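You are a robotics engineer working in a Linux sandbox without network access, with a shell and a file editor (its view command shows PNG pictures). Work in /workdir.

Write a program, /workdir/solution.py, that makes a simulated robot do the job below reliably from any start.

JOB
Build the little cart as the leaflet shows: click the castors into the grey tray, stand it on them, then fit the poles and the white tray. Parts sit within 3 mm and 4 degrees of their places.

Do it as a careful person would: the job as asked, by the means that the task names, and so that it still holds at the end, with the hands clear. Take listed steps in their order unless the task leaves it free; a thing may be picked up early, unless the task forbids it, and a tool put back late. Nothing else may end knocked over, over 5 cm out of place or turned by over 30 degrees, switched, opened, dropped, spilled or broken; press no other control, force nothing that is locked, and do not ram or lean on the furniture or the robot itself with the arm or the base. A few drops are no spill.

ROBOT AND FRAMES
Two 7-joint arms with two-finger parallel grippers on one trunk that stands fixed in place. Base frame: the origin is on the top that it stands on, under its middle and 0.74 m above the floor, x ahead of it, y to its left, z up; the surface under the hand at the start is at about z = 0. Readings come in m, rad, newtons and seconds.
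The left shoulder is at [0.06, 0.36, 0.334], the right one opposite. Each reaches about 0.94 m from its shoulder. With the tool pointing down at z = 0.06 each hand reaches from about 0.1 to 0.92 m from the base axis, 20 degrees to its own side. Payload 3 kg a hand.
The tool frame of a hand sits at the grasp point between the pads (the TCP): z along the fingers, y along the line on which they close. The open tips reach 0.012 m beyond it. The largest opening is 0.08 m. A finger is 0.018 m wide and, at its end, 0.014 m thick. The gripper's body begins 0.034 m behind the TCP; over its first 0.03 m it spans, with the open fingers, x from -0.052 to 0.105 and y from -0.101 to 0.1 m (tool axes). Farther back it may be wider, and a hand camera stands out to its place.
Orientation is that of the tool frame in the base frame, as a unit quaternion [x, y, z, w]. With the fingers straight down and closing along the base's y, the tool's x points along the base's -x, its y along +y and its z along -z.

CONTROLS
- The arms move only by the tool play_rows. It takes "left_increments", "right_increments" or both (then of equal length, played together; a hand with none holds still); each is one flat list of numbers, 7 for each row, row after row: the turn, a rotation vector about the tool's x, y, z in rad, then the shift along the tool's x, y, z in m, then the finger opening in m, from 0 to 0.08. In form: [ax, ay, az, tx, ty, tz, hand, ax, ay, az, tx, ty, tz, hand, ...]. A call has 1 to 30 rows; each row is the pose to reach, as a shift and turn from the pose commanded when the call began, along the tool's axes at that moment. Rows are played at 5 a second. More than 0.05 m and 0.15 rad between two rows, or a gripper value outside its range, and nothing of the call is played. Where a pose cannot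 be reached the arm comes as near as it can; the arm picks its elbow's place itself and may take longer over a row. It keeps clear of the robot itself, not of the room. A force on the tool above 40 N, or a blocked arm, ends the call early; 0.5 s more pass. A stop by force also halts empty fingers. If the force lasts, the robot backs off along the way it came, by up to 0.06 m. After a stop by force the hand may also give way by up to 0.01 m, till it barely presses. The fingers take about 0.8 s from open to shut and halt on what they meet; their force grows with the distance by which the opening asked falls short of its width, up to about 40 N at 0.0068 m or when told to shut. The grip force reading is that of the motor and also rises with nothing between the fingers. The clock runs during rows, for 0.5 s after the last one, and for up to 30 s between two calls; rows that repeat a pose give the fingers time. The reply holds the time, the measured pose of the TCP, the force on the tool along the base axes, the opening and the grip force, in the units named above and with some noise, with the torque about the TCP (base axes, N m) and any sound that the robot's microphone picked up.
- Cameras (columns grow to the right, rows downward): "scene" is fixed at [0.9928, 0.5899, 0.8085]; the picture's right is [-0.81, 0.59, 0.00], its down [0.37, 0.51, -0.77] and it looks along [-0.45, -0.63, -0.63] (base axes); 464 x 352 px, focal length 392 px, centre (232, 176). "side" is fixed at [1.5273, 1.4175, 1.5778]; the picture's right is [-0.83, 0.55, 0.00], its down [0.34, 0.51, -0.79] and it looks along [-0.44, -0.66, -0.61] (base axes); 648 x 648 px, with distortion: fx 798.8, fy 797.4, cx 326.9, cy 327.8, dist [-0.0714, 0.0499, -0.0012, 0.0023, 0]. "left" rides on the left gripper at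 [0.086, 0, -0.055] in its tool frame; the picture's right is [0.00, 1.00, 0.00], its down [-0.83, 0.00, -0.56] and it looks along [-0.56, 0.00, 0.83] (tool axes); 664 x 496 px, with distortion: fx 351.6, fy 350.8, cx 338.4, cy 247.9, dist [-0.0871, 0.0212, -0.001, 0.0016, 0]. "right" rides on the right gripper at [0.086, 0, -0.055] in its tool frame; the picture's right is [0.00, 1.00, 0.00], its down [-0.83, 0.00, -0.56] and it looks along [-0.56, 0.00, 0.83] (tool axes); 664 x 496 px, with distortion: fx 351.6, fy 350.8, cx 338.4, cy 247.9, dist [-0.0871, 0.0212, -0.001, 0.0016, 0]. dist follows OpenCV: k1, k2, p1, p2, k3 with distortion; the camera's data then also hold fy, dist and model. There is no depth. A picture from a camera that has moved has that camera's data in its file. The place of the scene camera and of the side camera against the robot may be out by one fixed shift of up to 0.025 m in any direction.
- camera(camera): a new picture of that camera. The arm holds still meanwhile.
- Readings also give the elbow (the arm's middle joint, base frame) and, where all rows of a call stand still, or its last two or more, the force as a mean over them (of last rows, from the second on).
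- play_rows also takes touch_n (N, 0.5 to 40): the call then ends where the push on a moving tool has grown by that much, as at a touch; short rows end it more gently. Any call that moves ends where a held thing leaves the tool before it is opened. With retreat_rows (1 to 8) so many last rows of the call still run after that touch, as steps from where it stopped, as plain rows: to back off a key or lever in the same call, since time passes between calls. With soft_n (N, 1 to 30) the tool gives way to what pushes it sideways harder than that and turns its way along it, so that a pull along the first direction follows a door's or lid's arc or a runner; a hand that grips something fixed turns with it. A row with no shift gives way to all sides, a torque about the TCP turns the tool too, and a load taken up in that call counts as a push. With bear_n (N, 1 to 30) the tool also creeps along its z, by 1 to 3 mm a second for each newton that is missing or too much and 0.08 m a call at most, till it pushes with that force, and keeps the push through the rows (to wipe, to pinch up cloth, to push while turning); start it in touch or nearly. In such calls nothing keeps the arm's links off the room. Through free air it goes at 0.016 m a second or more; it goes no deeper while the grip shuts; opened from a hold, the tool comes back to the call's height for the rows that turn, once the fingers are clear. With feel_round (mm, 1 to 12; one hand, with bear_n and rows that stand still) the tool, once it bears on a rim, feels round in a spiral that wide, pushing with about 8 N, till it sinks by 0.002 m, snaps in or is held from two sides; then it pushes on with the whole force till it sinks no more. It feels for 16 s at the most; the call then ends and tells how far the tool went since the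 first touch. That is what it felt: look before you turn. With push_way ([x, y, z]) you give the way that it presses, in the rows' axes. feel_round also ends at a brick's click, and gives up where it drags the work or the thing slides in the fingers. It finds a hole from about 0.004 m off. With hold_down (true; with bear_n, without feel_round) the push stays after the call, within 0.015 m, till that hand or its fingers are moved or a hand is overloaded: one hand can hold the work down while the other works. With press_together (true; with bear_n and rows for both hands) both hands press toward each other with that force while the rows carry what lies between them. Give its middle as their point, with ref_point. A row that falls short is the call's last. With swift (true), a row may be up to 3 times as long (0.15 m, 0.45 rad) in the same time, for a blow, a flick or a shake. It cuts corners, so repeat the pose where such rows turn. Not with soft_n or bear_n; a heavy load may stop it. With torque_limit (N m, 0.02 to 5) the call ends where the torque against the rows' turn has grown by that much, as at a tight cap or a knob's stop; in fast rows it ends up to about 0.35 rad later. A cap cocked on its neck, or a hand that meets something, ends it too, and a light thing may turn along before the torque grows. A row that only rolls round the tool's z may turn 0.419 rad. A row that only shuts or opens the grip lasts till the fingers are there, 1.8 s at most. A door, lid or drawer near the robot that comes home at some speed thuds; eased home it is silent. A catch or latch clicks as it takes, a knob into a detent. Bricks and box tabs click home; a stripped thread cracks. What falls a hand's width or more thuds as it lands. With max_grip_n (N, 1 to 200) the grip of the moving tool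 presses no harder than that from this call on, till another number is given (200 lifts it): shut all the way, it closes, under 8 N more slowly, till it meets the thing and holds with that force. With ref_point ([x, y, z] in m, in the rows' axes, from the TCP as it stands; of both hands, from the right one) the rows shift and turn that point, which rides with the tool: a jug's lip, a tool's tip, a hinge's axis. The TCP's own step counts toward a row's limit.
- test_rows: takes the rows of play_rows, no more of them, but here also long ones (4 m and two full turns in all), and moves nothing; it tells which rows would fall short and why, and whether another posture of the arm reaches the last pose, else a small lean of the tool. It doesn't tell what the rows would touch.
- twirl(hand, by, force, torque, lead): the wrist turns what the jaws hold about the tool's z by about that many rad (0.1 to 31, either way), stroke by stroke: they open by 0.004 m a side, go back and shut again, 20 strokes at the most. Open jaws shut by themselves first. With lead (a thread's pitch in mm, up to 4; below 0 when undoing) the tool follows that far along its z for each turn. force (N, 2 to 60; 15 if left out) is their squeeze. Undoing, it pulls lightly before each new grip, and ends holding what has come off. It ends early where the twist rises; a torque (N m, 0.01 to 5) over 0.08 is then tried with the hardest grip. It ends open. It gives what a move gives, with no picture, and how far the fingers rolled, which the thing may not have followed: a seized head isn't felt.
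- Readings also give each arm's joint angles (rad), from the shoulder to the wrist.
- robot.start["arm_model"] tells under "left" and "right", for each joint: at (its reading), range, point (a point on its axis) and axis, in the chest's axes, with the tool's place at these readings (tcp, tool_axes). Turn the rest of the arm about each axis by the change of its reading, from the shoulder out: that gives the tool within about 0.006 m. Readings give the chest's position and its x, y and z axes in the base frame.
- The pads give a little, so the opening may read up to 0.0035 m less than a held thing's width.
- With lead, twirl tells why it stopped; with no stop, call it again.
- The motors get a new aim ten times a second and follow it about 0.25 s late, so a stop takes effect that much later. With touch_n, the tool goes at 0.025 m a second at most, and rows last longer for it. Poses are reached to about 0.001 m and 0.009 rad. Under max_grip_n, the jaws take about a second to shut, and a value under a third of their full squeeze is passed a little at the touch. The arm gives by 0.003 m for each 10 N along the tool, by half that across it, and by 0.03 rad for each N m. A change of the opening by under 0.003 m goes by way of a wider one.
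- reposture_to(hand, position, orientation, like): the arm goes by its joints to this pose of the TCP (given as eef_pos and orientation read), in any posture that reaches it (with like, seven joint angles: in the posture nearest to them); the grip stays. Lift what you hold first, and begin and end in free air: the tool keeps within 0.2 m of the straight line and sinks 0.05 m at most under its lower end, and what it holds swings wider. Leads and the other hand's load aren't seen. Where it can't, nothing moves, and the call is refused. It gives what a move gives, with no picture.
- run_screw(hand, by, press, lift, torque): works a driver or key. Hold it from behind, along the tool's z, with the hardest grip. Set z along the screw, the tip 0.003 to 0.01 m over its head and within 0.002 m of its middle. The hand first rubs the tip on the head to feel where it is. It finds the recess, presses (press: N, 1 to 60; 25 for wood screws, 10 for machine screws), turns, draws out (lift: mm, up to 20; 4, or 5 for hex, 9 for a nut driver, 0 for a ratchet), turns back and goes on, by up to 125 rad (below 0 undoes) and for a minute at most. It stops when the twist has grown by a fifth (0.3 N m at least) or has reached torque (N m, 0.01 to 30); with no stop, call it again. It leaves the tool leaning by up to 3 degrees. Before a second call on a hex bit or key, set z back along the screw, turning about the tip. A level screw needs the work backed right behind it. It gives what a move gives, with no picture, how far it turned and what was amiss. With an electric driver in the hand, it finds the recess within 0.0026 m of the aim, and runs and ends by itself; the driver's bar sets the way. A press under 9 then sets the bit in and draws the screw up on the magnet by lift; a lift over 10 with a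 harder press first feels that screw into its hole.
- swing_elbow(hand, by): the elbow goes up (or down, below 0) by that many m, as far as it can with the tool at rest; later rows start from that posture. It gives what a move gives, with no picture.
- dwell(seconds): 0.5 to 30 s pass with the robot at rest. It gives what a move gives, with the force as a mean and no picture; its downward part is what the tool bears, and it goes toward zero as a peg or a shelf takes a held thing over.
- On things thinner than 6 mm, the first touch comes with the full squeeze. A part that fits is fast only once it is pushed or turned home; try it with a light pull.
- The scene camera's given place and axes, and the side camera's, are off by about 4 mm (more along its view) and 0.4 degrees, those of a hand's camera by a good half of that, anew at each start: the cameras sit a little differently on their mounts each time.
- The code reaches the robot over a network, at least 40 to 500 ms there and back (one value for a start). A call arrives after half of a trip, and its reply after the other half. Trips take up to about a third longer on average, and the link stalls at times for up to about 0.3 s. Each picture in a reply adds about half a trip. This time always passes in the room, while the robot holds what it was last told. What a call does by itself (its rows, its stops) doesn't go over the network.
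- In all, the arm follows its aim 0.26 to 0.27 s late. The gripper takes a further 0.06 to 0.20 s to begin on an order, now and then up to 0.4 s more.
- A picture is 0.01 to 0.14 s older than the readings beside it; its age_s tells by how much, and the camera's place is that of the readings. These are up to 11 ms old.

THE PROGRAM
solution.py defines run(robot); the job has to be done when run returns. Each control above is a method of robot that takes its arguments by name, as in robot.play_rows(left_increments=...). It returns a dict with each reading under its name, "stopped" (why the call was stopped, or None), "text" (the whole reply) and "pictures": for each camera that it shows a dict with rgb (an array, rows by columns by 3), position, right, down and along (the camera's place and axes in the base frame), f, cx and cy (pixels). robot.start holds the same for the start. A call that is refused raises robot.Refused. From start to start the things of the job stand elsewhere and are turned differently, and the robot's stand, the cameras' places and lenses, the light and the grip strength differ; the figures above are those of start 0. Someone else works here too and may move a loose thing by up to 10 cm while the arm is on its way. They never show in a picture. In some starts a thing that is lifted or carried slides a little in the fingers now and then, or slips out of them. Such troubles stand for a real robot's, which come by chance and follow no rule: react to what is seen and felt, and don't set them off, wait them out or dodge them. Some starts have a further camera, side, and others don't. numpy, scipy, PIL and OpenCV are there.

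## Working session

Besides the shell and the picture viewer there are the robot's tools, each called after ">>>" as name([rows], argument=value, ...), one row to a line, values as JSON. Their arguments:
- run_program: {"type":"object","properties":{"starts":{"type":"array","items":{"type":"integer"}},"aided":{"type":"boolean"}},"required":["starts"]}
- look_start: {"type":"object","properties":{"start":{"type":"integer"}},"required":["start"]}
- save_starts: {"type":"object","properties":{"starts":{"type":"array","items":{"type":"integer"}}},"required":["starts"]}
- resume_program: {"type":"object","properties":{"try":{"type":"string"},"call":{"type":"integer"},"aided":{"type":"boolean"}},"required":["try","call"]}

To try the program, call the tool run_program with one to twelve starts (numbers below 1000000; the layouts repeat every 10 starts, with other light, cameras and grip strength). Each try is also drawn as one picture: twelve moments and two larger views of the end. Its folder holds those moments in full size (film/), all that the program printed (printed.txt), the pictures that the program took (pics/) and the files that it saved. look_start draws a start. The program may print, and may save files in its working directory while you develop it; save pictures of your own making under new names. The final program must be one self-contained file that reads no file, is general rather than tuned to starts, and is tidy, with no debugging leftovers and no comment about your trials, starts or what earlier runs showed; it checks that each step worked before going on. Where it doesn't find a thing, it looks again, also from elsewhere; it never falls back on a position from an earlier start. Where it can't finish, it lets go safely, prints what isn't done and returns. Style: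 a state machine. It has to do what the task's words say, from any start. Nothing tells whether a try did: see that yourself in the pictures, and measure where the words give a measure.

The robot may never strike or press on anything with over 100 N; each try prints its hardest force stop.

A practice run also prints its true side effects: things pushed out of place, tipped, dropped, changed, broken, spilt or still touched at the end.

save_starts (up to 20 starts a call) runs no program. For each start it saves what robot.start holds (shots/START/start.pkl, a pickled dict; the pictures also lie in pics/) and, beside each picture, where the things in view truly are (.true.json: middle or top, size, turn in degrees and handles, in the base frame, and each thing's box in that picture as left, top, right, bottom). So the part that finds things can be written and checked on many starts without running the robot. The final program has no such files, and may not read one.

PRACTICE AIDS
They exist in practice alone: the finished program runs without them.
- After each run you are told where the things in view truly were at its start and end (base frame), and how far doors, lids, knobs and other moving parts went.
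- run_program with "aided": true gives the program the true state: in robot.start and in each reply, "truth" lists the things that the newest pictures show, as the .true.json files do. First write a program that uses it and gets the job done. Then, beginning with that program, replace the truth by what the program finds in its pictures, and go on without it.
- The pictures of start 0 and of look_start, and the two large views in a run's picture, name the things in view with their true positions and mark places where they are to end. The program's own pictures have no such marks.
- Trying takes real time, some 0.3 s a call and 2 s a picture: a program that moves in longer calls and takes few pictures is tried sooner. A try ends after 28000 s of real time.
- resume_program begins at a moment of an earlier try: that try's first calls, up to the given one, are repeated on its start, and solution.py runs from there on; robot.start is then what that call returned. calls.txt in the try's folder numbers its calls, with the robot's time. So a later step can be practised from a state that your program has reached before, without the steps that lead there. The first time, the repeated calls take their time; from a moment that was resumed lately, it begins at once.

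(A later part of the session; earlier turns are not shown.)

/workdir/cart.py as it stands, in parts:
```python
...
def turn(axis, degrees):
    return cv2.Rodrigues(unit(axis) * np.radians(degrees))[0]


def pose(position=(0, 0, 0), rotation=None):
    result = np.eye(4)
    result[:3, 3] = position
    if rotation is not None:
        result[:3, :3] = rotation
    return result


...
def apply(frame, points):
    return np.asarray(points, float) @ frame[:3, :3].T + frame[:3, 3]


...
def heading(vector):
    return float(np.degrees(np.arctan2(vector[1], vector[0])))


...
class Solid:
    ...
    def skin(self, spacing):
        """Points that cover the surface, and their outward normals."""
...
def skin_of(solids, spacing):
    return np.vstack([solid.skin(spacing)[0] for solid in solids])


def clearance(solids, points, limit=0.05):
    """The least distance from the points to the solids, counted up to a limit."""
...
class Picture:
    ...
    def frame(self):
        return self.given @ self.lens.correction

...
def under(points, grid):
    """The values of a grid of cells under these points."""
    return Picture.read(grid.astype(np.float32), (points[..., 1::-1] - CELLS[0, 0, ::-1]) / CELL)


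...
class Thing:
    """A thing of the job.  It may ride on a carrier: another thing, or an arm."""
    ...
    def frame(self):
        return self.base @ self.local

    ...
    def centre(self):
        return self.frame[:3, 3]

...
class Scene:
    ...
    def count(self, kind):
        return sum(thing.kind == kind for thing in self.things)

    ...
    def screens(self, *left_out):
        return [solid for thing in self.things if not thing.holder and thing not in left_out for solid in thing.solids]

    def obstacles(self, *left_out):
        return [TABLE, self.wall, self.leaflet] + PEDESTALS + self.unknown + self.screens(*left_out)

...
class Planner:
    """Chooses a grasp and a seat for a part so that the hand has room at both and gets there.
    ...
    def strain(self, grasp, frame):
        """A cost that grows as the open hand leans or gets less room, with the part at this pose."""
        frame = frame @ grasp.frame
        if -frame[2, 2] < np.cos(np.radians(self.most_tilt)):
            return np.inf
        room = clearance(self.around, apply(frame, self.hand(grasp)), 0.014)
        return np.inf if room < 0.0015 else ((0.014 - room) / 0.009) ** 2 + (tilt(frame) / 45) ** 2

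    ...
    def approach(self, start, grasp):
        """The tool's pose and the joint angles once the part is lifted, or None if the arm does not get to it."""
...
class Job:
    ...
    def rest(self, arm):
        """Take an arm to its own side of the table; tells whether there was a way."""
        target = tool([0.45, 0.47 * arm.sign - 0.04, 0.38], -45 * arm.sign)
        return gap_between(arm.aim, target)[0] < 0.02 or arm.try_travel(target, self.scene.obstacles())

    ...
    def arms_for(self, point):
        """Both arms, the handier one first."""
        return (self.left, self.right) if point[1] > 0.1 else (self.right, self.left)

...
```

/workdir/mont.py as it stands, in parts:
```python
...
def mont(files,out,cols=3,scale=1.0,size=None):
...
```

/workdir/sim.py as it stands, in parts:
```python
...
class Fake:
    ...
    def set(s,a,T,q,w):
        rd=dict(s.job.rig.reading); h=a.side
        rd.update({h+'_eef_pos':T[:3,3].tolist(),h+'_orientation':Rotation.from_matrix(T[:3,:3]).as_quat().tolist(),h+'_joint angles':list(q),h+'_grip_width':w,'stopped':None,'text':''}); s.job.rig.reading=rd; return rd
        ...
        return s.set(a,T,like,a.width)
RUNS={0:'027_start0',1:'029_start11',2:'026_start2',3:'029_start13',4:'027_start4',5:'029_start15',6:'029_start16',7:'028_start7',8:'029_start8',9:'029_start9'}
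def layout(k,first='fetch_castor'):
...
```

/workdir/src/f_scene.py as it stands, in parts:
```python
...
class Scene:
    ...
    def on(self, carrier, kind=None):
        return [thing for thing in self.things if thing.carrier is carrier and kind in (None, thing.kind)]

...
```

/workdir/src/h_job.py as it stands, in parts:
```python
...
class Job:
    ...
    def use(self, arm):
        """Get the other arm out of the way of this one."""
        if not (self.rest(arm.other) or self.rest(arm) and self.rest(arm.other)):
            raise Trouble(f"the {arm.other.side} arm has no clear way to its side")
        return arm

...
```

```bash
cd /workdir; cat src/a_geometry.py; cat devrun.py
```

```text
"""Build the little cart: castors into the grey tray, turn it over, poles, white tray.

The parts are found by fitting models of them to the pictures of the hand cameras.  Moves
are planned against those models, and a state machine checks each step before the next.
Lengths are in metres and angles in degrees, unless a name or a docstring says otherwise.
"""
import copy
import itertools
from collections import namedtuple
from functools import cached_property

import cv2
import numpy as np
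from scipy.spatial.transform import Rotation


class Trouble(Exception):
    """A step did not go as planned."""


# ---------------------------------------------------------------------------- geometry

X, Y, Z = np.eye(3)
MM = 0.001
DOWN = np.diag([-1.0, 1.0, -1.0])


def unit(v):
    return np.asarray(v, float) / (np.linalg.norm(v, axis=-1, keepdims=True) + 1e-12)


def turn(axis, degrees):
    return cv2.Rodrigues(unit(axis) * np.radians(degrees))[0]


def pose(position=(0, 0, 0), rotation=None):
    result = np.eye(4)
    result[:3, 3] = position
    if rotation is not None:
        result[:3, :3] = rotation
    return result


def inverse(frame):
    return pose(-frame[:3, :3].T @ frame[:3, 3], frame[:3, :3].T)


def apply(frame, points):
    return np.asarray(points, float) @ frame[:3, :3].T + frame[:3, 3]


def shifted(frame, shift):
    return pose(frame[:3, 3] + shift, frame[:3, :3])


def twist(values):
    """The pose given by a shift and a rotation vector (rad)."""
    return pose(values[:3], cv2.Rodrigues(np.array(values[3:6], float))[0])


def rotation_vector(rotation):
    return cv2.Rodrigues(np.ascontiguousarray(rotation))[0].ravel()


def angle_between(a, b):
    return float(np.degrees(np.arccos(np.clip(unit(a) @ unit(b), -1, 1))))


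def gap_between(a, b):
    """Distance and angle between two poses."""
    angle = np.linalg.norm(rotation_vector(a[:3, :3].T @ b[:3, :3]))
    return float(np.linalg.norm(a[:3, 3] - b[:3, 3])), float(np.degrees(angle))


def heading(vector):
    return float(np.degrees(np.arctan2(vector[1], vector[0])))


def wrapped(degrees, period=360.0):
    return (degrees + period / 2) % period - period / 2


def axes(z, x_hint=None):
    """The rotation whose z is given and whose x lies nearest to the hint."""
    z = unit(z)
    if x_hint is None:
        x_hint = X if abs(z[0]) < 0.9 else Y
    y = unit(np.cross(z, x_hint))
    return np.column_stack([np.cross(y, z), y, z])


def tool(position, yaw=0.0, pitch=0.0):
    """A tool pose: fingers down, pitched about their closing line, turned about the vertical."""
    return pose(position, turn(Z, yaw) @ turn(Y, pitch) @ DOWN)


def tilt(frame):
    """How far a tool leans from fingers down."""
    return angle_between(frame[:3, 2], -Z)


def yaw_of(frame):
    """How far a tool is turned about the vertical."""
    return np.degrees(np.arctan2(-frame[..., 1, 0] - frame[..., 0, 1], frame[..., 1, 1] - frame[..., 0, 0]))


def glide(start, end, step, swing, extra_turn=0.0):
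    """The poses along a straight move, at most a step and a swing (degrees) apart."""
    lean, end_lean = (rotation_vector(turn(Z, -yaw_of(frame)) @ frame[:3, :3] @ DOWN) for frame in (start, end))
    yaw, spin = yaw_of(start), wrapped(yaw_of(end) - yaw_of(start)) + extra_turn
    way = end[:3, 3] - start[:3, 3]
    angle = np.hypot(spin, np.degrees(np.linalg.norm(end_lean - lean)))
    count = int(np.ceil(max(np.linalg.norm(way) / step, angle / swing, 1)))
    return [pose(start[:3, 3] + share * way,
                 turn(Z, yaw + share * spin) @ cv2.Rodrigues(lean + share * (end_lean - lean))[0] @ DOWN)
            for share in np.arange(1, count + 1) / count]


class Solid:
    """A box, or a rod along its own z, for lines of sight and for clearances."""

    def __init__(self, frame, half, is_rod=False):
        self.frame, self.half, self.is_rod = frame, np.array(half, float), is_rod

    def moved(self, frame):
        return Solid(frame @ self.frame, self.half, self.is_rod)

    @cached_property
    def bounds(self):
        reach = np.abs(self.frame[:3, :3]) @ self.half
        return np.array([self.frame[:3, 3] - reach, self.frame[:3, 3] + reach])

    def distance(self, points):
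        local = np.abs((points - self.frame[:3, 3]) @ self.frame[:3, :3])
        if self.is_rod:
            over = np.stack([np.hypot(local[..., 0], local[..., 1]), local[..., 2]], -1) - self.half[1:]
        else:
            over = local - self.half
        return np.linalg.norm(np.maximum(over, 0), axis=-1) + np.minimum(over.max(-1), 0)

    def hides(self, eye, points, grown=0.0):
        """Which of the points lie behind this solid, seen from the eye."""
        half = np.maximum(self.half + grown, 1e-5)
        start = (eye - self.frame[:3, 3]) @ self.frame[:3, :3]
        ray = (points - eye) @ self.frame[:3, :3] + 1e-12
        a, b = (-half - start) / ray, (half - start) / ray
        enter, leave = np.minimum(a, b), np.maximum(a, b)
        if not self.is_rod:
            enter, leave = enter.max(-1), leave.min(-1)
            return (enter < leave) & (enter < 1) & (leave > 0)
        square = (ray[..., :2] ** 2).sum(-1)
        middle = -(ray[..., :2] * start[..., :2]).sum(-1) / square
        spread = middle ** 2 - ((start[..., :2] ** 2).sum(-1) - half[0] ** 2) / square
        root = np.sqrt(np.maximum(spread, 0))
        enter, leave = np.maximum(enter[..., 2], middle - root), np.minimum(leave[..., 2], middle + root)
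        return (spread > 0) & (enter < leave) & (enter < 1) & (leave > 0)

    def skin(self, spacing):
        """Points that cover the surface, and their outward normals."""
        def spread(half):
            return np.linspace(-half, half, int(np.ceil(2 * half / spacing)) + 1)

        points, normals = [], []
        if self.is_rod:
            radius, half = self.half[1:]
            for r, heights, on_end in [(radius, spread(half), False)] + [
                    (r, (-half, half), True) for r in np.arange(radius - spacing / 2, 0, -spacing)]:
                around = np.linspace(0, 2 * np.pi, max(4, int(2 * np.pi * r / spacing)), endpoint=False)
                for a, z in itertools.product(around, heights):
                    points.append([r * np.cos(a), r * np.sin(a), z])
                    normals.append(Z * np.sign(z) if on_end else [np.cos(a), np.sin(a), 0])
        else:
            for k, side in itertools.product(range(3), (-1, 1)):
                ranges = [[side * h] if i == k else spread(h) for i, h in enumerate(self.half)]
                face = list(itertools.product(*ranges))
                points += face
                normals += [side * np.eye(3)[k]] * len(face)
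        return apply(self.frame, points), np.array(normals) @ self.frame[:3, :3].T


def box(xs, ys, zs):
    """A box from its ranges in mm."""
    ranges = np.array([xs, ys, zs], float) * MM
    return Solid(pose(ranges.mean(1)), np.abs(ranges[:, 1] - ranges[:, 0]) / 2)


def rod(a, b, radius):
    """A rod from its ends and radius in mm."""
    a, b = np.array(a, float) * MM, np.array(b, float) * MM
    return Solid(pose((a + b) / 2, axes(b - a)), [radius * MM, radius * MM, np.linalg.norm(b - a) / 2], True)


def hidden(solids, eye, points, grown=0.0):
    """Which of the points lie behind one of the solids, seen from the eye."""
    result, sights = np.zeros(len(points), bool), unit(points - eye)
    for solid in solids:
        centre = solid.frame[:3, 3] - eye
        beside = centre @ centre - np.linalg.norm(solid.half + abs(grown)) ** 2
        near = np.flatnonzero(sights @ centre > (np.sqrt(beside) if beside > 0 else -np.inf))
        if len(near):
            result[near] |= solid.hides(eye, points[near], grown)
    return result


def skin_of(solids, spacing):
    return np.vstack([solid.skin(spacing)[0] for solid in solids])


def clearance(solids, points, limit=0.05):
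    """The least distance from the points to the solids, counted up to a limit."""
    points = points.reshape(-1, 3)
    columns = np.ascontiguousarray(points.T)
    bounds = np.array([solid.bounds for solid in solids])
    gaps = np.maximum(bounds[:, 0] - columns.max(1), columns.min(1) - bounds[:, 1]).max(1)
    for k in np.argsort(gaps):
        reach = max(limit, 0)
        if gaps[k] > reach:
            break
        near = ((columns > bounds[k, 0, :, None] - reach) & (columns < bounds[k, 1, :, None] + reach)).all(0)
        if near.any():
            limit = min(limit, solids[k].distance(points[near]).min())
    return limit


"""dev entry: runs cart.Job under the Spy, tracing states and fits into trace.txt"""
import sys; sys.path.insert(0,'/workdir')
from devrig import *
import os, importlib.util, shutil, traceback, re
def load_cart():
    shutil.copy('/workdir/cart_run.py','cart_used.py')
    spec=importlib.util.spec_from_file_location('cart','cart_used.py'); m=importlib.util.module_from_spec(spec); sys.modules['cart']=m; spec.loader.exec_module(m); return m
STATES='set_down lay_down survey calibrate_cameras fetch_castor fetch_grey_tray fetch_pole fetch_white_tray hand_over place inspect press_white_tray recover finish seek_pole seek_castor'.split()
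MODELS='GREY_TRAY WHITE_TRAY BOARD CASTOR POLE STRAY ANY_POLE'.split()
def relink(cart,job):
    sc=job.scene; sc.grey.model,sc.white.model=cart.GREY_TRAY,cart.WHITE_TRAY
    for t in sc.things+[sc.grey,sc.white,sc.board]:
        for n in MODELS:
            m=getattr(cart,n,None)
            if m and getattr(t.model,'name',None)==n: t.model=m
def instrument(cart,spy,job):
    t0=time.time(); cart.Job.MOST_SETBACKS=int(open('/workdir/setbacks').read())
    for n in MODELS:
        if hasattr(cart,n): getattr(cart,n).name=n
    def wrap(name):
        f=getattr(cart.Job,name)
        def g(self):
            spy.tag=name; print(f'== {name} call {spy.calls} pic {spy.n} t {spy.rd["t"]:.0f} real {time.time()-t0:.0f} cpu {time.process_time():.0f}',flush=True)
            rig=job.rig; r=rig.robot; rd=rig.reading; rig.robot=None; rig.reading={k:v for k,v in rd.items() if k!='pictures'}
            ov=job.overview; job.overview=ov if name=='calibrate_cameras' else []; pickle.dump((name,job),open(f"state{spy.calls}.pkl","wb")); job.overview=ov; rig.robot=r; rig.reading=rd
            return f(self)
        g.__name__=name; setattr(cart.Job,name,g)
    for n in STATES:
        if hasattr(cart.Job,n): wrap(n)
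    cf=cart.Scene.confirm; fit=cart.fit; last=[]
    def fit2(*a,**k):
        r=fit(*a,**k); last.append(round(r[1],2)); return r
    cart.fit=fit2
    def confirm(self,thing,pictures,*a,**k):
        last.clear(); b=thing.frame; r=cf(self,thing,pictures,*a,**k); d,ang=cart.gap_between(b,thing.frame)
        if spy.tag not in('survey','calibrate_cameras') or thing.kind not in('pole','castor'): print(f'    fit {thing.kind} pic{spy.n-1} {last} moved {d*1000:.1f} {ang:.1f} -> {desc(thing.frame)}')
        return r
    cart.Scene.confirm=confirm
    up=cart.Scene.update
    def update(self,pictures):
        up(self,pictures); print('    things',' '.join(f"{t.kind[:3]}@{getattr(t.carrier,'kind',getattr(t.carrier,'side','-'))[:2]}"+(f'{np.round(t.centre*1000)}' if t.carrier is None else '') for t in self.things))
    cart.Scene.update=update
    import json; drops=json.load(open('/workdir/drops')); rng=np.random.default_rng(int(abs(spy.start['right_eef_pos'][0]*1e4+spy.start['right_wrist_force'][0]*10))+drops.get('seed',0)); arun=cart.Arm.run; dropped=[]
    drops=drops.get(os.path.basename(os.getcwd()).split('start')[-1],drops.get('all',{}))
    def run2(self,poses,**o):
        kind=job.part and job.part.kind
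        if self.load and len(poses)>12 and spy.tag in('place','hand_over') and drops.get(kind) and job.part.holder is self and (share:=drops[kind].pop(0)):
            k=min(int(len(poses)*share),len(poses)); n=max(0,k-20); poses=poses+[poses[-1]]*4
            if n: arun(self,poses[:n],**o)
            w=self.width; call=job.rig.call
            def call2(control,**a):
                for key in a:
                    if 'increments' in key: r=np.array(a[key]).reshape(-1,7); r[k-n:,6]=min(0.08,w+0.016); a[key]=r.ravel().tolist()
                return call(control,**a)
            job.rig.call=call2; self.play(poses[n:k+4]); del job.rig.call
            self.grip(min(0.08,w+0.016))
            if 'tray' in kind: self.move(self.aim@cart.pose(-0.03*cart.Z))
            self.grip(0.0); print('  DROPPED',kind,self.tool[:3,3],self.width)
            raise cart.Trouble('dropped on purpose')
        return arun(self,poses,**o)
    cart.Arm.run=run2
    ins=cart.Job.insert
    def insert(self,seat):
        off=drops.get('offset')
        if off and (d:=off.pop(0)):
            a=rng.uniform(0,6.28); print('  OFFSET',d,a); self.grasp=self.grasp._replace(frame=cart.inverse(cart.seat_frame(seat))@cart.shifted(cart.seat_frame(seat)@self.grasp.frame,np.array([np.cos(a),np.sin(a),0])*d/1000))
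        return ins(self,seat)
    cart.Job.insert=insert
def traced(spy,f):
    out=sys.stdout; sys.stdout=open('trace.txt','w',buffering=1)
    try: f()
    except Exception: traceback.print_exc(file=sys.stdout); print('CRASH')
    sys.stdout.close(); sys.stdout=out
    lines=open('trace.txt').read().split('\n')
    bad=[l[:90] for l in lines if re.match(r'^[a-z_]+: |The cart|Not done|CRASH|\w+Error',l)]
    print('; '.join(bad[:7]+bad[7:][-2:]), '| t',spy.rd['t'],'calls',spy.calls)
def run(robot):
    cart=load_cart(); spy=Spy(robot,False); job=cart.Job(spy); instrument(cart,spy,job); traced(spy,job.run)
def resume(robot,path,hook=None):
    cart=load_cart(); spy=Spy(robot,False); name,job=pickle.load(open(path,'rb')); job.rig.robot=spy; job.rig.call('dwell',seconds=0.5)
    spy.calls=int(re.findall(r'state(\d+)',path)[0])+1
    relink(cart,job); instrument(cart,spy,job)
    def go():
        n=(hook(cart,job) if hook else None) or name
        job.run(getattr(job,n))
    traced(spy,go)
```

```bash
cd /workdir; rm -rf /tmp/src_ctx11_begin; cp -r src /tmp/src_ctx11_begin; cat > t50.py <<'E'
"""share of random resting places from which a part can be taken"""
from sim import *
import matplotlib; matplotlib.use('Agg')
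E
python -c "import matplotlib" ; cat ed.py; cat mont.py; python - <<'E'
from sim import *
for k in range(10):
    job=layout(k); sc=job.scene
    L=sc.leaflet; foot=apply(L.frame,[0.1,0,-0.15])
    print(k,'grey',sc.grey.centre[:2],round(heading(sc.grey.frame[:3,0])),'white',sc.white.centre[:2],round(heading(sc.white.frame[:3,0])),'board',sc.board.centre[:2],'leaflet',foot[:2],round(heading(L.frame[:3,1])),L.half[1].round(3),[t.centre[:2] for t in sc.on(None,'castor')])
E
```

```text
def sub(path,a,b,count=1):
    path='/workdir/src/'+path; s=open(path).read(); assert a in s,(path,a); open(path,'w').write(s.replace(a,b,count))
def between(path,a,b,new):
    path='/workdir/src/'+path; s=open(path).read(); i=s.index(a); j=s.index(b,i) if b else len(s); open(path,'w').write(s[:i]+new+s[j:])
A,B,C,D,E,F,G,H='a_geometry.py b_models.py c_pictures.py d_search.py e_arms.py f_scene.py g_planning.py h_job.py'.split()
import sys,cv2,numpy as np
def mont(files,out,cols=3,scale=1.0,size=None):
    ims=[cv2.imread(f) if isinstance(f,str) else f for f in files]
    ims=[i for i in ims if i is not None]
    if scale!=1: ims=[cv2.resize(i,None,fx=scale,fy=scale,interpolation=cv2.INTER_AREA if scale<1 else cv2.INTER_CUBIC) for i in ims]
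    h=max(i.shape[0] for i in ims);w=max(i.shape[1] for i in ims)
    rows=(len(ims)+cols-1)//cols
    M=np.zeros((rows*h,cols*w,3),np.uint8)
    for k,i in enumerate(ims):
        M[k//cols*h:k//cols*h+i.shape[0],k%cols*w:k%cols*w+i.shape[1]]=i
    cv2.imwrite(out,M)
if __name__=='__main__':
    mont(sys.argv[4:],sys.argv[1],int(sys.argv[2]),float(sys.argv[3]))
0 grey [ 0.4584 -0.0719] 84 white [0.4872 0.26  ] -65 board [ 0.5092 -0.4029] leaflet [ 0.28  -0.066] 90 0.222 [array([ 0.5575, -0.5259])]
1 grey [ 0.4996 -0.0909] 90 white [0.4961 0.3055] -44 board [ 0.5095 -0.4022] leaflet [ 0.2764 -0.0717] 86 0.224 [array([ 0.3272, -0.5213]), array([ 0.7076, -0.1942])]
2 grey [ 0.483  -0.0581] 84 white [0.5672 0.2436] 4 board [ 0.51   -0.4028] leaflet [0.2862 0.0025] 96 0.223 []
3 grey [ 0.489  -0.0861] 90 white [0.5305 0.265 ] -56 board [ 0.5096 -0.4022] leaflet [ 0.2678 -0.0727] 89 0.224 [array([ 0.3343, -0.3587]), array([ 0.5422, -0.6092])]
4 grey [ 0.4677 -0.0772] 91 white [0.5118 0.326 ] 25 board [ 0.5094 -0.4024] leaflet [ 0.3091 -0.0065] 91 0.224 []
5 grey [ 0.459  -0.0801] 90 white [0.5692 0.2975] 67 board [ 0.5105 -0.403 ] leaflet [ 0.2903 -0.0905] 88 0.228 [array([ 0.4463, -0.5003]), array([ 0.6937, -0.416 ])]
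6 grey [ 0.5009 -0.0919] 90 white [0.4473 0.2379] 9 board [ 0.5104 -0.4025] leaflet [ 0.2778 -0.043 ] 89 0.222 [array([ 0.3716, -0.6096])]
7 grey [ 0.4702 -0.1248] 88 white [0.4626 0.2129] 4 board [ 0.509  -0.4528] leaflet [ 0.2925 -0.0252] 94 0.23 [array([ 0.5797, -0.3332]), array([ 0.4493, -0.5488])]
8 grey [ 0.4683 -0.073 ] 88 white [0.5722 0.2769] -81 board [ 0.5096 -0.4018] leaflet [0.3186 0.0259] 94 0.228 [array([ 0.5506, -0.5488])]
9 grey [ 0.4752 -0.0772] 87 white [0.513  0.2477] 80 board [ 0.5107 -0.4026] leaflet [ 0.2947 -0.0651] 89 0.228 [array([ 0.3731, -0.5931])]Traceback (most recent call last):
  File "<string>", line 1, in <module>
    import matplotlib
ModuleNotFoundError: No module named 'matplotlib'
```

```bash
cd /workdir; cat > t50.py <<'E'
"""share of random resting places from which a part can be taken"""
from sim import *
def castor_scene(k):
    job=layout(k); sc=job.scene
    sc.things=[t for t in sc.things if t.kind not in('castor','stray','unknown')]
    seats=sorted(CART_CASTOR_SEATS,key=lambda f:(sc.grey.frame@f)[:2,3].sum())[:3]
    sc.things+=[Thing('castor',CASTOR,sc.grey.frame@f,sc.grey) for f in seats]
    return job
def pole_scene(k,n):
    job=layout(k,'fetch_pole'); sc=job.scene
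    on=sorted(sc.on(sc.board,'pole'),key=lambda t:-t.centre[0])
    sc.things=[t for t in sc.things if t not in on[:n+1] and t.kind not in('stray','unknown')]
    seats=sorted(CART_POLE_SEATS,key=lambda f:(sc.grey.frame@f)[0,3])[:n]
    sc.things+=[Thing('pole',POLE,sc.grey.frame@f,sc.grey) for f in seats]
    return job
def case(kind,seed):
    rng=np.random.default_rng(seed); k=seed%10
    job=castor_scene(k) if kind=='castor' else pole_scene(k,3 if rng.random()<0.7 else int(rng.integers(3))); sc=job.scene
    inland=cv2.distanceTransform(np.pad(sc.table,1),cv2.DIST_L2,3)[1:-1,1:-1]*CELL
    while True:
        st=(CASTOR_ON_TREAD+CASTOR_ON_FACE)[rng.integers(4)] if kind=='castor' else POLE_AT_REST
        p=np.array([rng.uniform(0.27,0.68),rng.uniform(-0.58,0.25),0])
        for z in (0,0.0085,0.025,0.028,0.039,0.064):
            f=pose(p+z*Z,turn(Z,rng.uniform(0,360)))@st
            t=Thing(kind,CASTOR if kind=='castor' else POLE,f); skin=skin_of(t.solids,0.005)
            around=[s for s in sc.obstacles() if s is not TABLE]
            if clearance(around,skin,0.01)>-0.0006 and under(skin,inland).min()>0 and (z==0 or clearance(around,t.centre-(st[2,3]-0.001)*Z,0.01)<0.003) and (z or rng.random()<0.9):
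                sc.things.append(t); return job,t
            if rng.random()<0.5: break
def can(job,part):
    best=None
    for arm in job.arms_for(part.centre):
        job.rest(arm.other)
        pl=Planner(job.scene,arm,part,[],[]); start=part.frame
        ok=sorted([(g.rough,c,i) for i,g in enumerate(pl.grasps) if np.isfinite(c:=g.cost+pl.strain(g,start))])
        for r,c,i in ok[:12]:
            if pl.approach(start,pl.grasps[i]): return ('rough' if r else 'fine')
        best=best or ('unreached' if ok else None)
    return best or 'none'
def plot(job,parts,colours):
    im=np.full((600,1300,3),255,np.uint8); px=lambda p:(int((p[1]+0.72)*1000),int((p[0]-0.17)*1000))
    for s in job.scene.screens(*job.scene.on(None,'castor'),*job.scene.on(None,'pole'))+[job.scene.leaflet]:
        pts=s.skin(0.01)[0]; pts=pts[pts[:,2]<0.06] if s is job.scene.leaflet else pts
        cv2.polylines(im,[cv2.convexHull(np.array([px(p) for p in pts]))],True,(120,120,120))
    for t,c in zip(parts,colours):
        for s in t.solids: cv2.polylines(im,[cv2.convexHull(np.array([px(p) for p in s.skin(0.005)[0]]))],True,c)
    return im
COL={'fine':(0,170,0),'rough':(255,120,0),'none':(0,0,255),'unreached':(255,0,255)}
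if __name__=='__main__':
    kind=sys.argv[1]; n=int(sys.argv[2]); res=[]; t0=time.time(); keep={}
    for seed in range(n):
        job,part=case(kind,seed); r=can(job,part); res.append(r); keep.setdefault(seed%10,[job,[],[]]); keep[seed%10][1].append(part); keep[seed%10][2].append(COL[r])
        if r in('none','unreached'): print(seed,r,part.centre,flush=True)
    print(kind,{r:res.count(r) for r in set(res)},time.time()-t0)
    mont([plot(*keep[k]) for k in sorted(keep)],f'v/{kind}.png',2,0.6)
E
(python t50.py castor 150 > /tmp/c.txt 2>&1 &) ; timeout 560 python t50.py pole 150 > /tmp/p.txt 2>&1; tail -1 /tmp/c.txt /tmp/p.txt 2>/dev/null || (tail -n1 /tmp/c.txt; tail -n1 /tmp/p.txt)
```

```text
NameError: name 'np' is not defined
AttributeError: 'NoneType' object has no attribute 'group'
```

```bash
cd /workdir; cat /tmp/c.txt /tmp/p.txt; for r in 027_start0 029_start11 026_start2 029_start13 027_start4 029_start15 029_start16 028_start7 029_start8 029_start9; do echo $r $(grep -c "== fetch_pole" runs/$r/trace.txt); done; grep -l "== fetch_pole" runs/03*/trace.txt runs/02[5-9]*/trace.txt
```

```text
Traceback (most recent call last):
  File "/workdir/t50.py", line 2, in <module>
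    from sim import *
  File "/workdir/sim.py", line 2, in <module>
    from t7 import *
  File "/workdir/t7.py", line 1, in <module>
    from off import *
  File "/workdir/off.py", line 44, in <module>
    np.set_printoptions(precision=4,suppress=True,linewidth=200)
    ^^
NameError: name 'np' is not defined
Traceback (most recent call last):
  File "/workdir/t50.py", line 52, in <module>
    job,part=case(kind,seed); r=can(job,part); res.append(r); keep.setdefault(seed%10,[job,[],[]]); keep[seed%10][1].append(part); keep[seed%10][2].append(COL[r])
             ~~~~^^^^^^^^^^^
  File "/workdir/t50.py", line 18, in case
    job=castor_scene(k) if kind=='castor' else pole_scene(k,3 if rng.random()<0.7 else int(rng.integers(3))); sc=job.scene
                                               ~~~~~~~~~~^^^^^^^^^^^^^^^^^^^^^^^^^^^^^^^^^^^^^^^^^^^^^^^^^^^
  File "/workdir/t50.py", line 10, in pole_scene
    job=layout(k,'fetch_pole'); sc=job.scene
  File "/workdir/sim.py", line 28, in layout
    job=state(f"{RUNS[k]}/state{re.search('== '+first+r' call (\d+)',tr).group(1)}.pkl"); job.fake=Fake(job); job.scene.unknown=[]
                                ^^^^^^^^^^^^^^^^^^^^^^^^^^^^^^^^^^^^^^^^^^^^^^
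AttributeError: 'NoneType' object has no attribute 'group'
027_start0 4
029_start11 0
026_start2 4
029_start13 4
027_start4 4
029_start15 4
029_start16 4
028_start7 4
029_start8 0
029_start9 0
runs/030_start21/trace.txt
runs/030_start27/trace.txt
runs/031_start31/trace.txt
runs/031_start32/trace.txt
runs/031_start33/trace.txt
runs/031_start34/trace.txt
runs/031_start38/trace.txt
runs/031_start40/trace.txt
runs/032_start14/trace.txt
runs/032_start22/trace.txt
runs/025_start2/trace.txt
runs/025_start7/trace.txt
runs/026_start2/trace.txt
runs/027_start0/trace.txt
runs/027_start3/trace.txt
runs/027_start4/trace.txt
runs/028_start7/trace.txt
runs/029_start13/trace.txt
runs/029_start15/trace.txt
runs/029_start16/trace.txt
```

```bash
cd /workdir; cat build.sh; echo 'cd /workdir; cat src/*.py > cart.$$.tmp && mv cart.$$.tmp cart.py' > build.sh; sed -i "s/1:'029_start11'/1:'031_start31'/; s/8:'029_start8'/8:'031_start38'/" sim.py; sed -i "s/job=layout(k,'fetch_pole'); sc/job=layout(k if k<9 else 2,'fetch_pole'); sc/" t50.py
(python t50.py castor 150 > /tmp/c.txt 2>&1 &) ; timeout 560 python t50.py pole 150 > /tmp/p.txt 2>&1; sleep 5; tail -n1 /tmp/c.txt; tail -n1 /tmp/p.txt
```

```text
cd /workdir && cat src/*.py > cart.py
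93 none [ 0.4927 -0.1987  0.048 ]
pole {'rough': 13, 'unreached': 13, 'none': 58, 'fine': 66} 87.96682906150818
```

```bash
cd /workdir; sleep 60; tail -n1 /tmp/c.txt
```

```text
castor {'none': 39, 'rough': 5, 'unreached': 19, 'fine': 87} 143.4070689678192
```

View /workdir/v/pole.png

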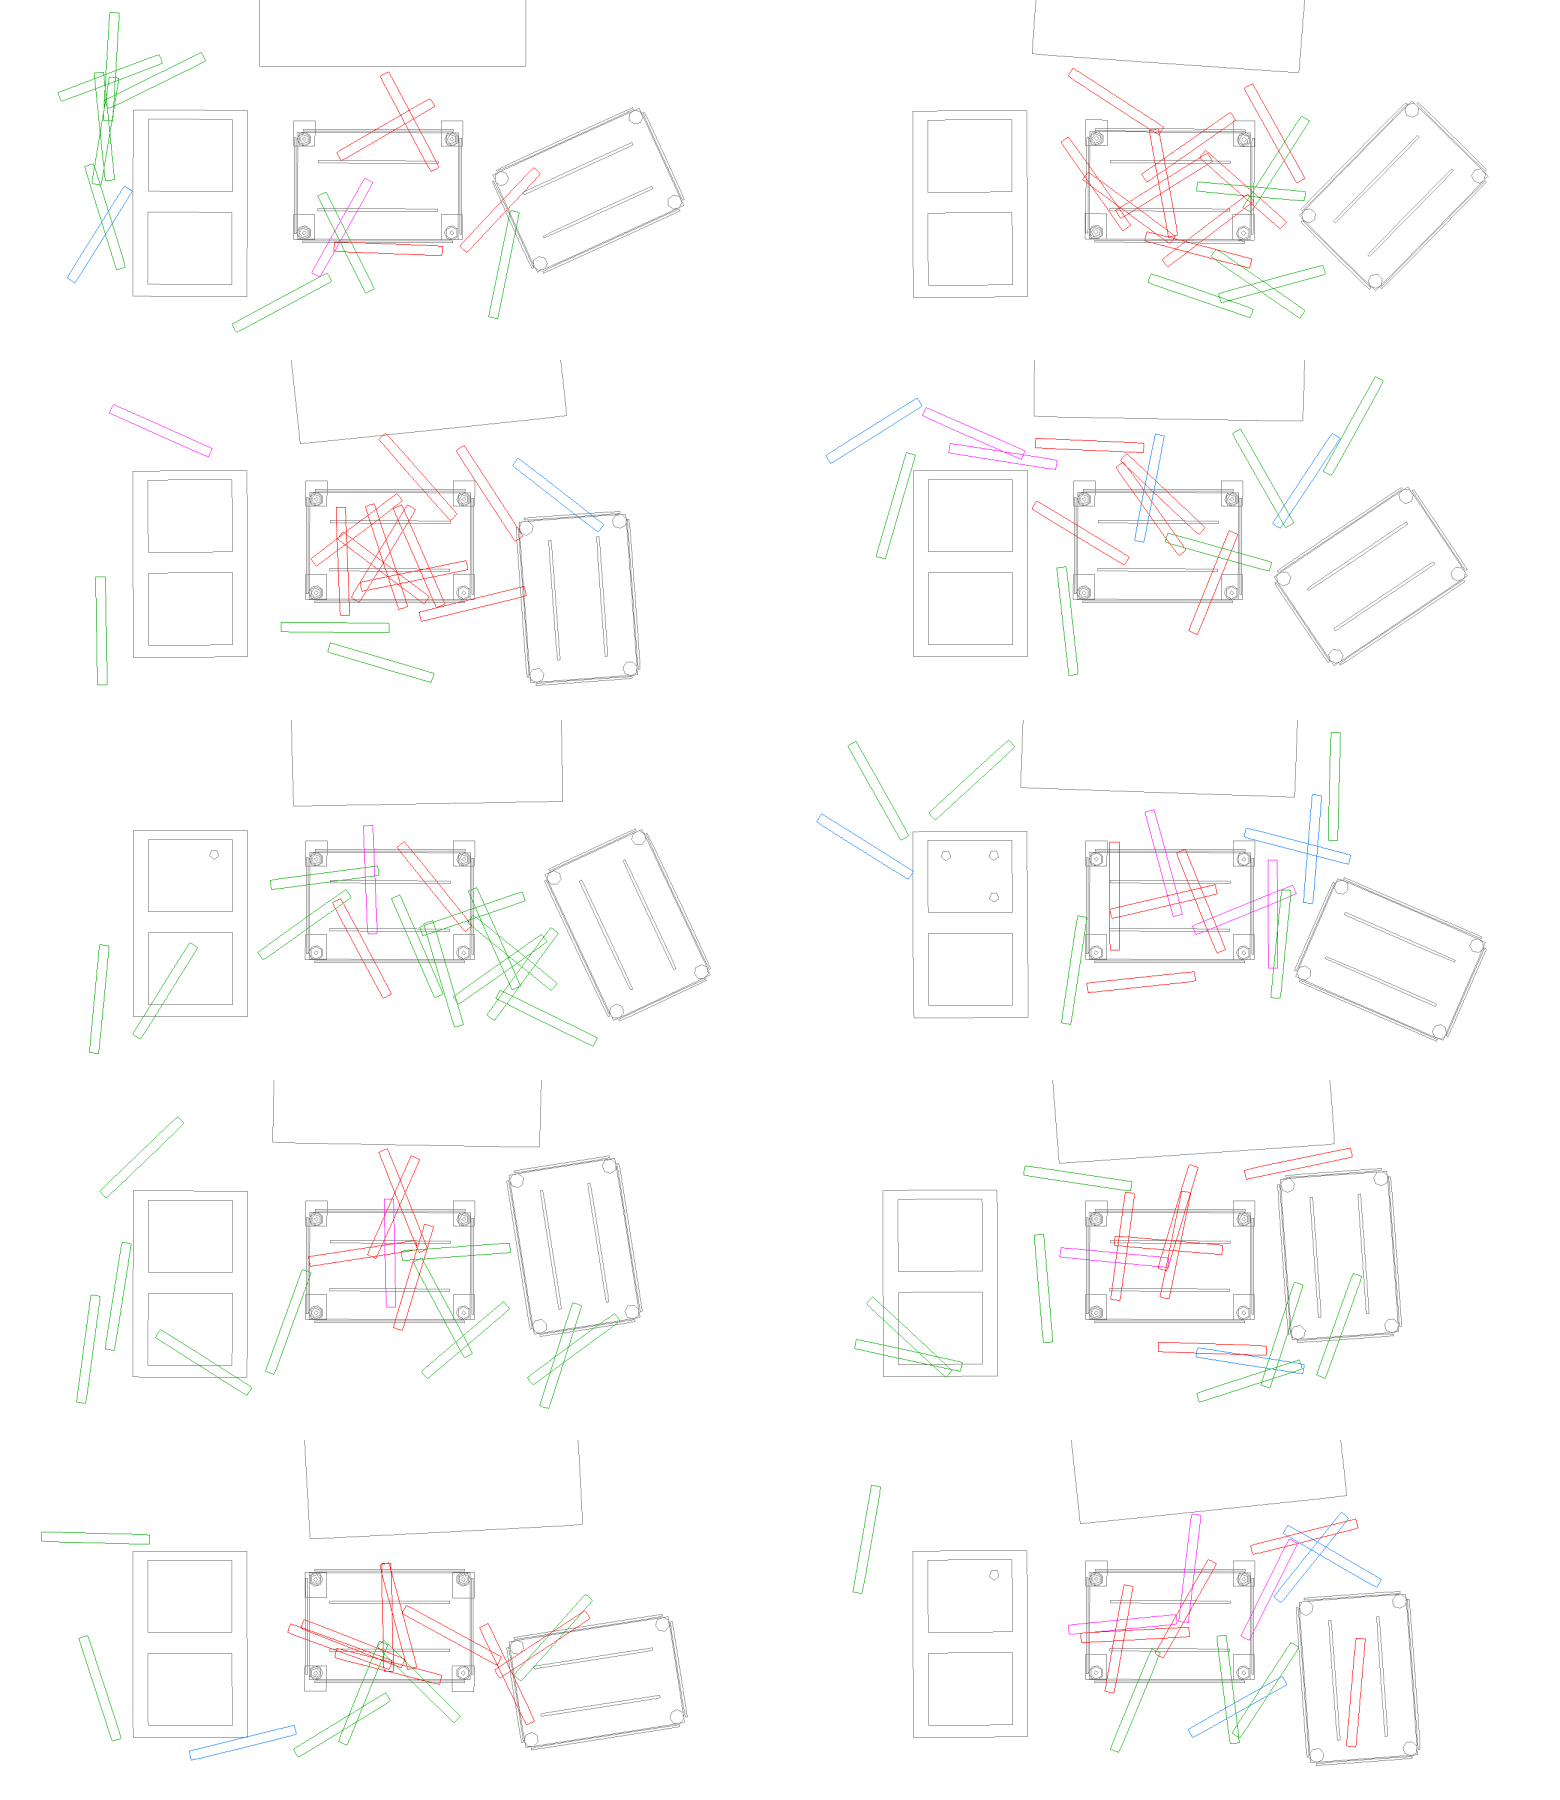

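```bash
cd /workdir; python mont.py v/a.png 1 0.7 v/castor.png; grep -c . /tmp/c.txt
```

```text
59
```

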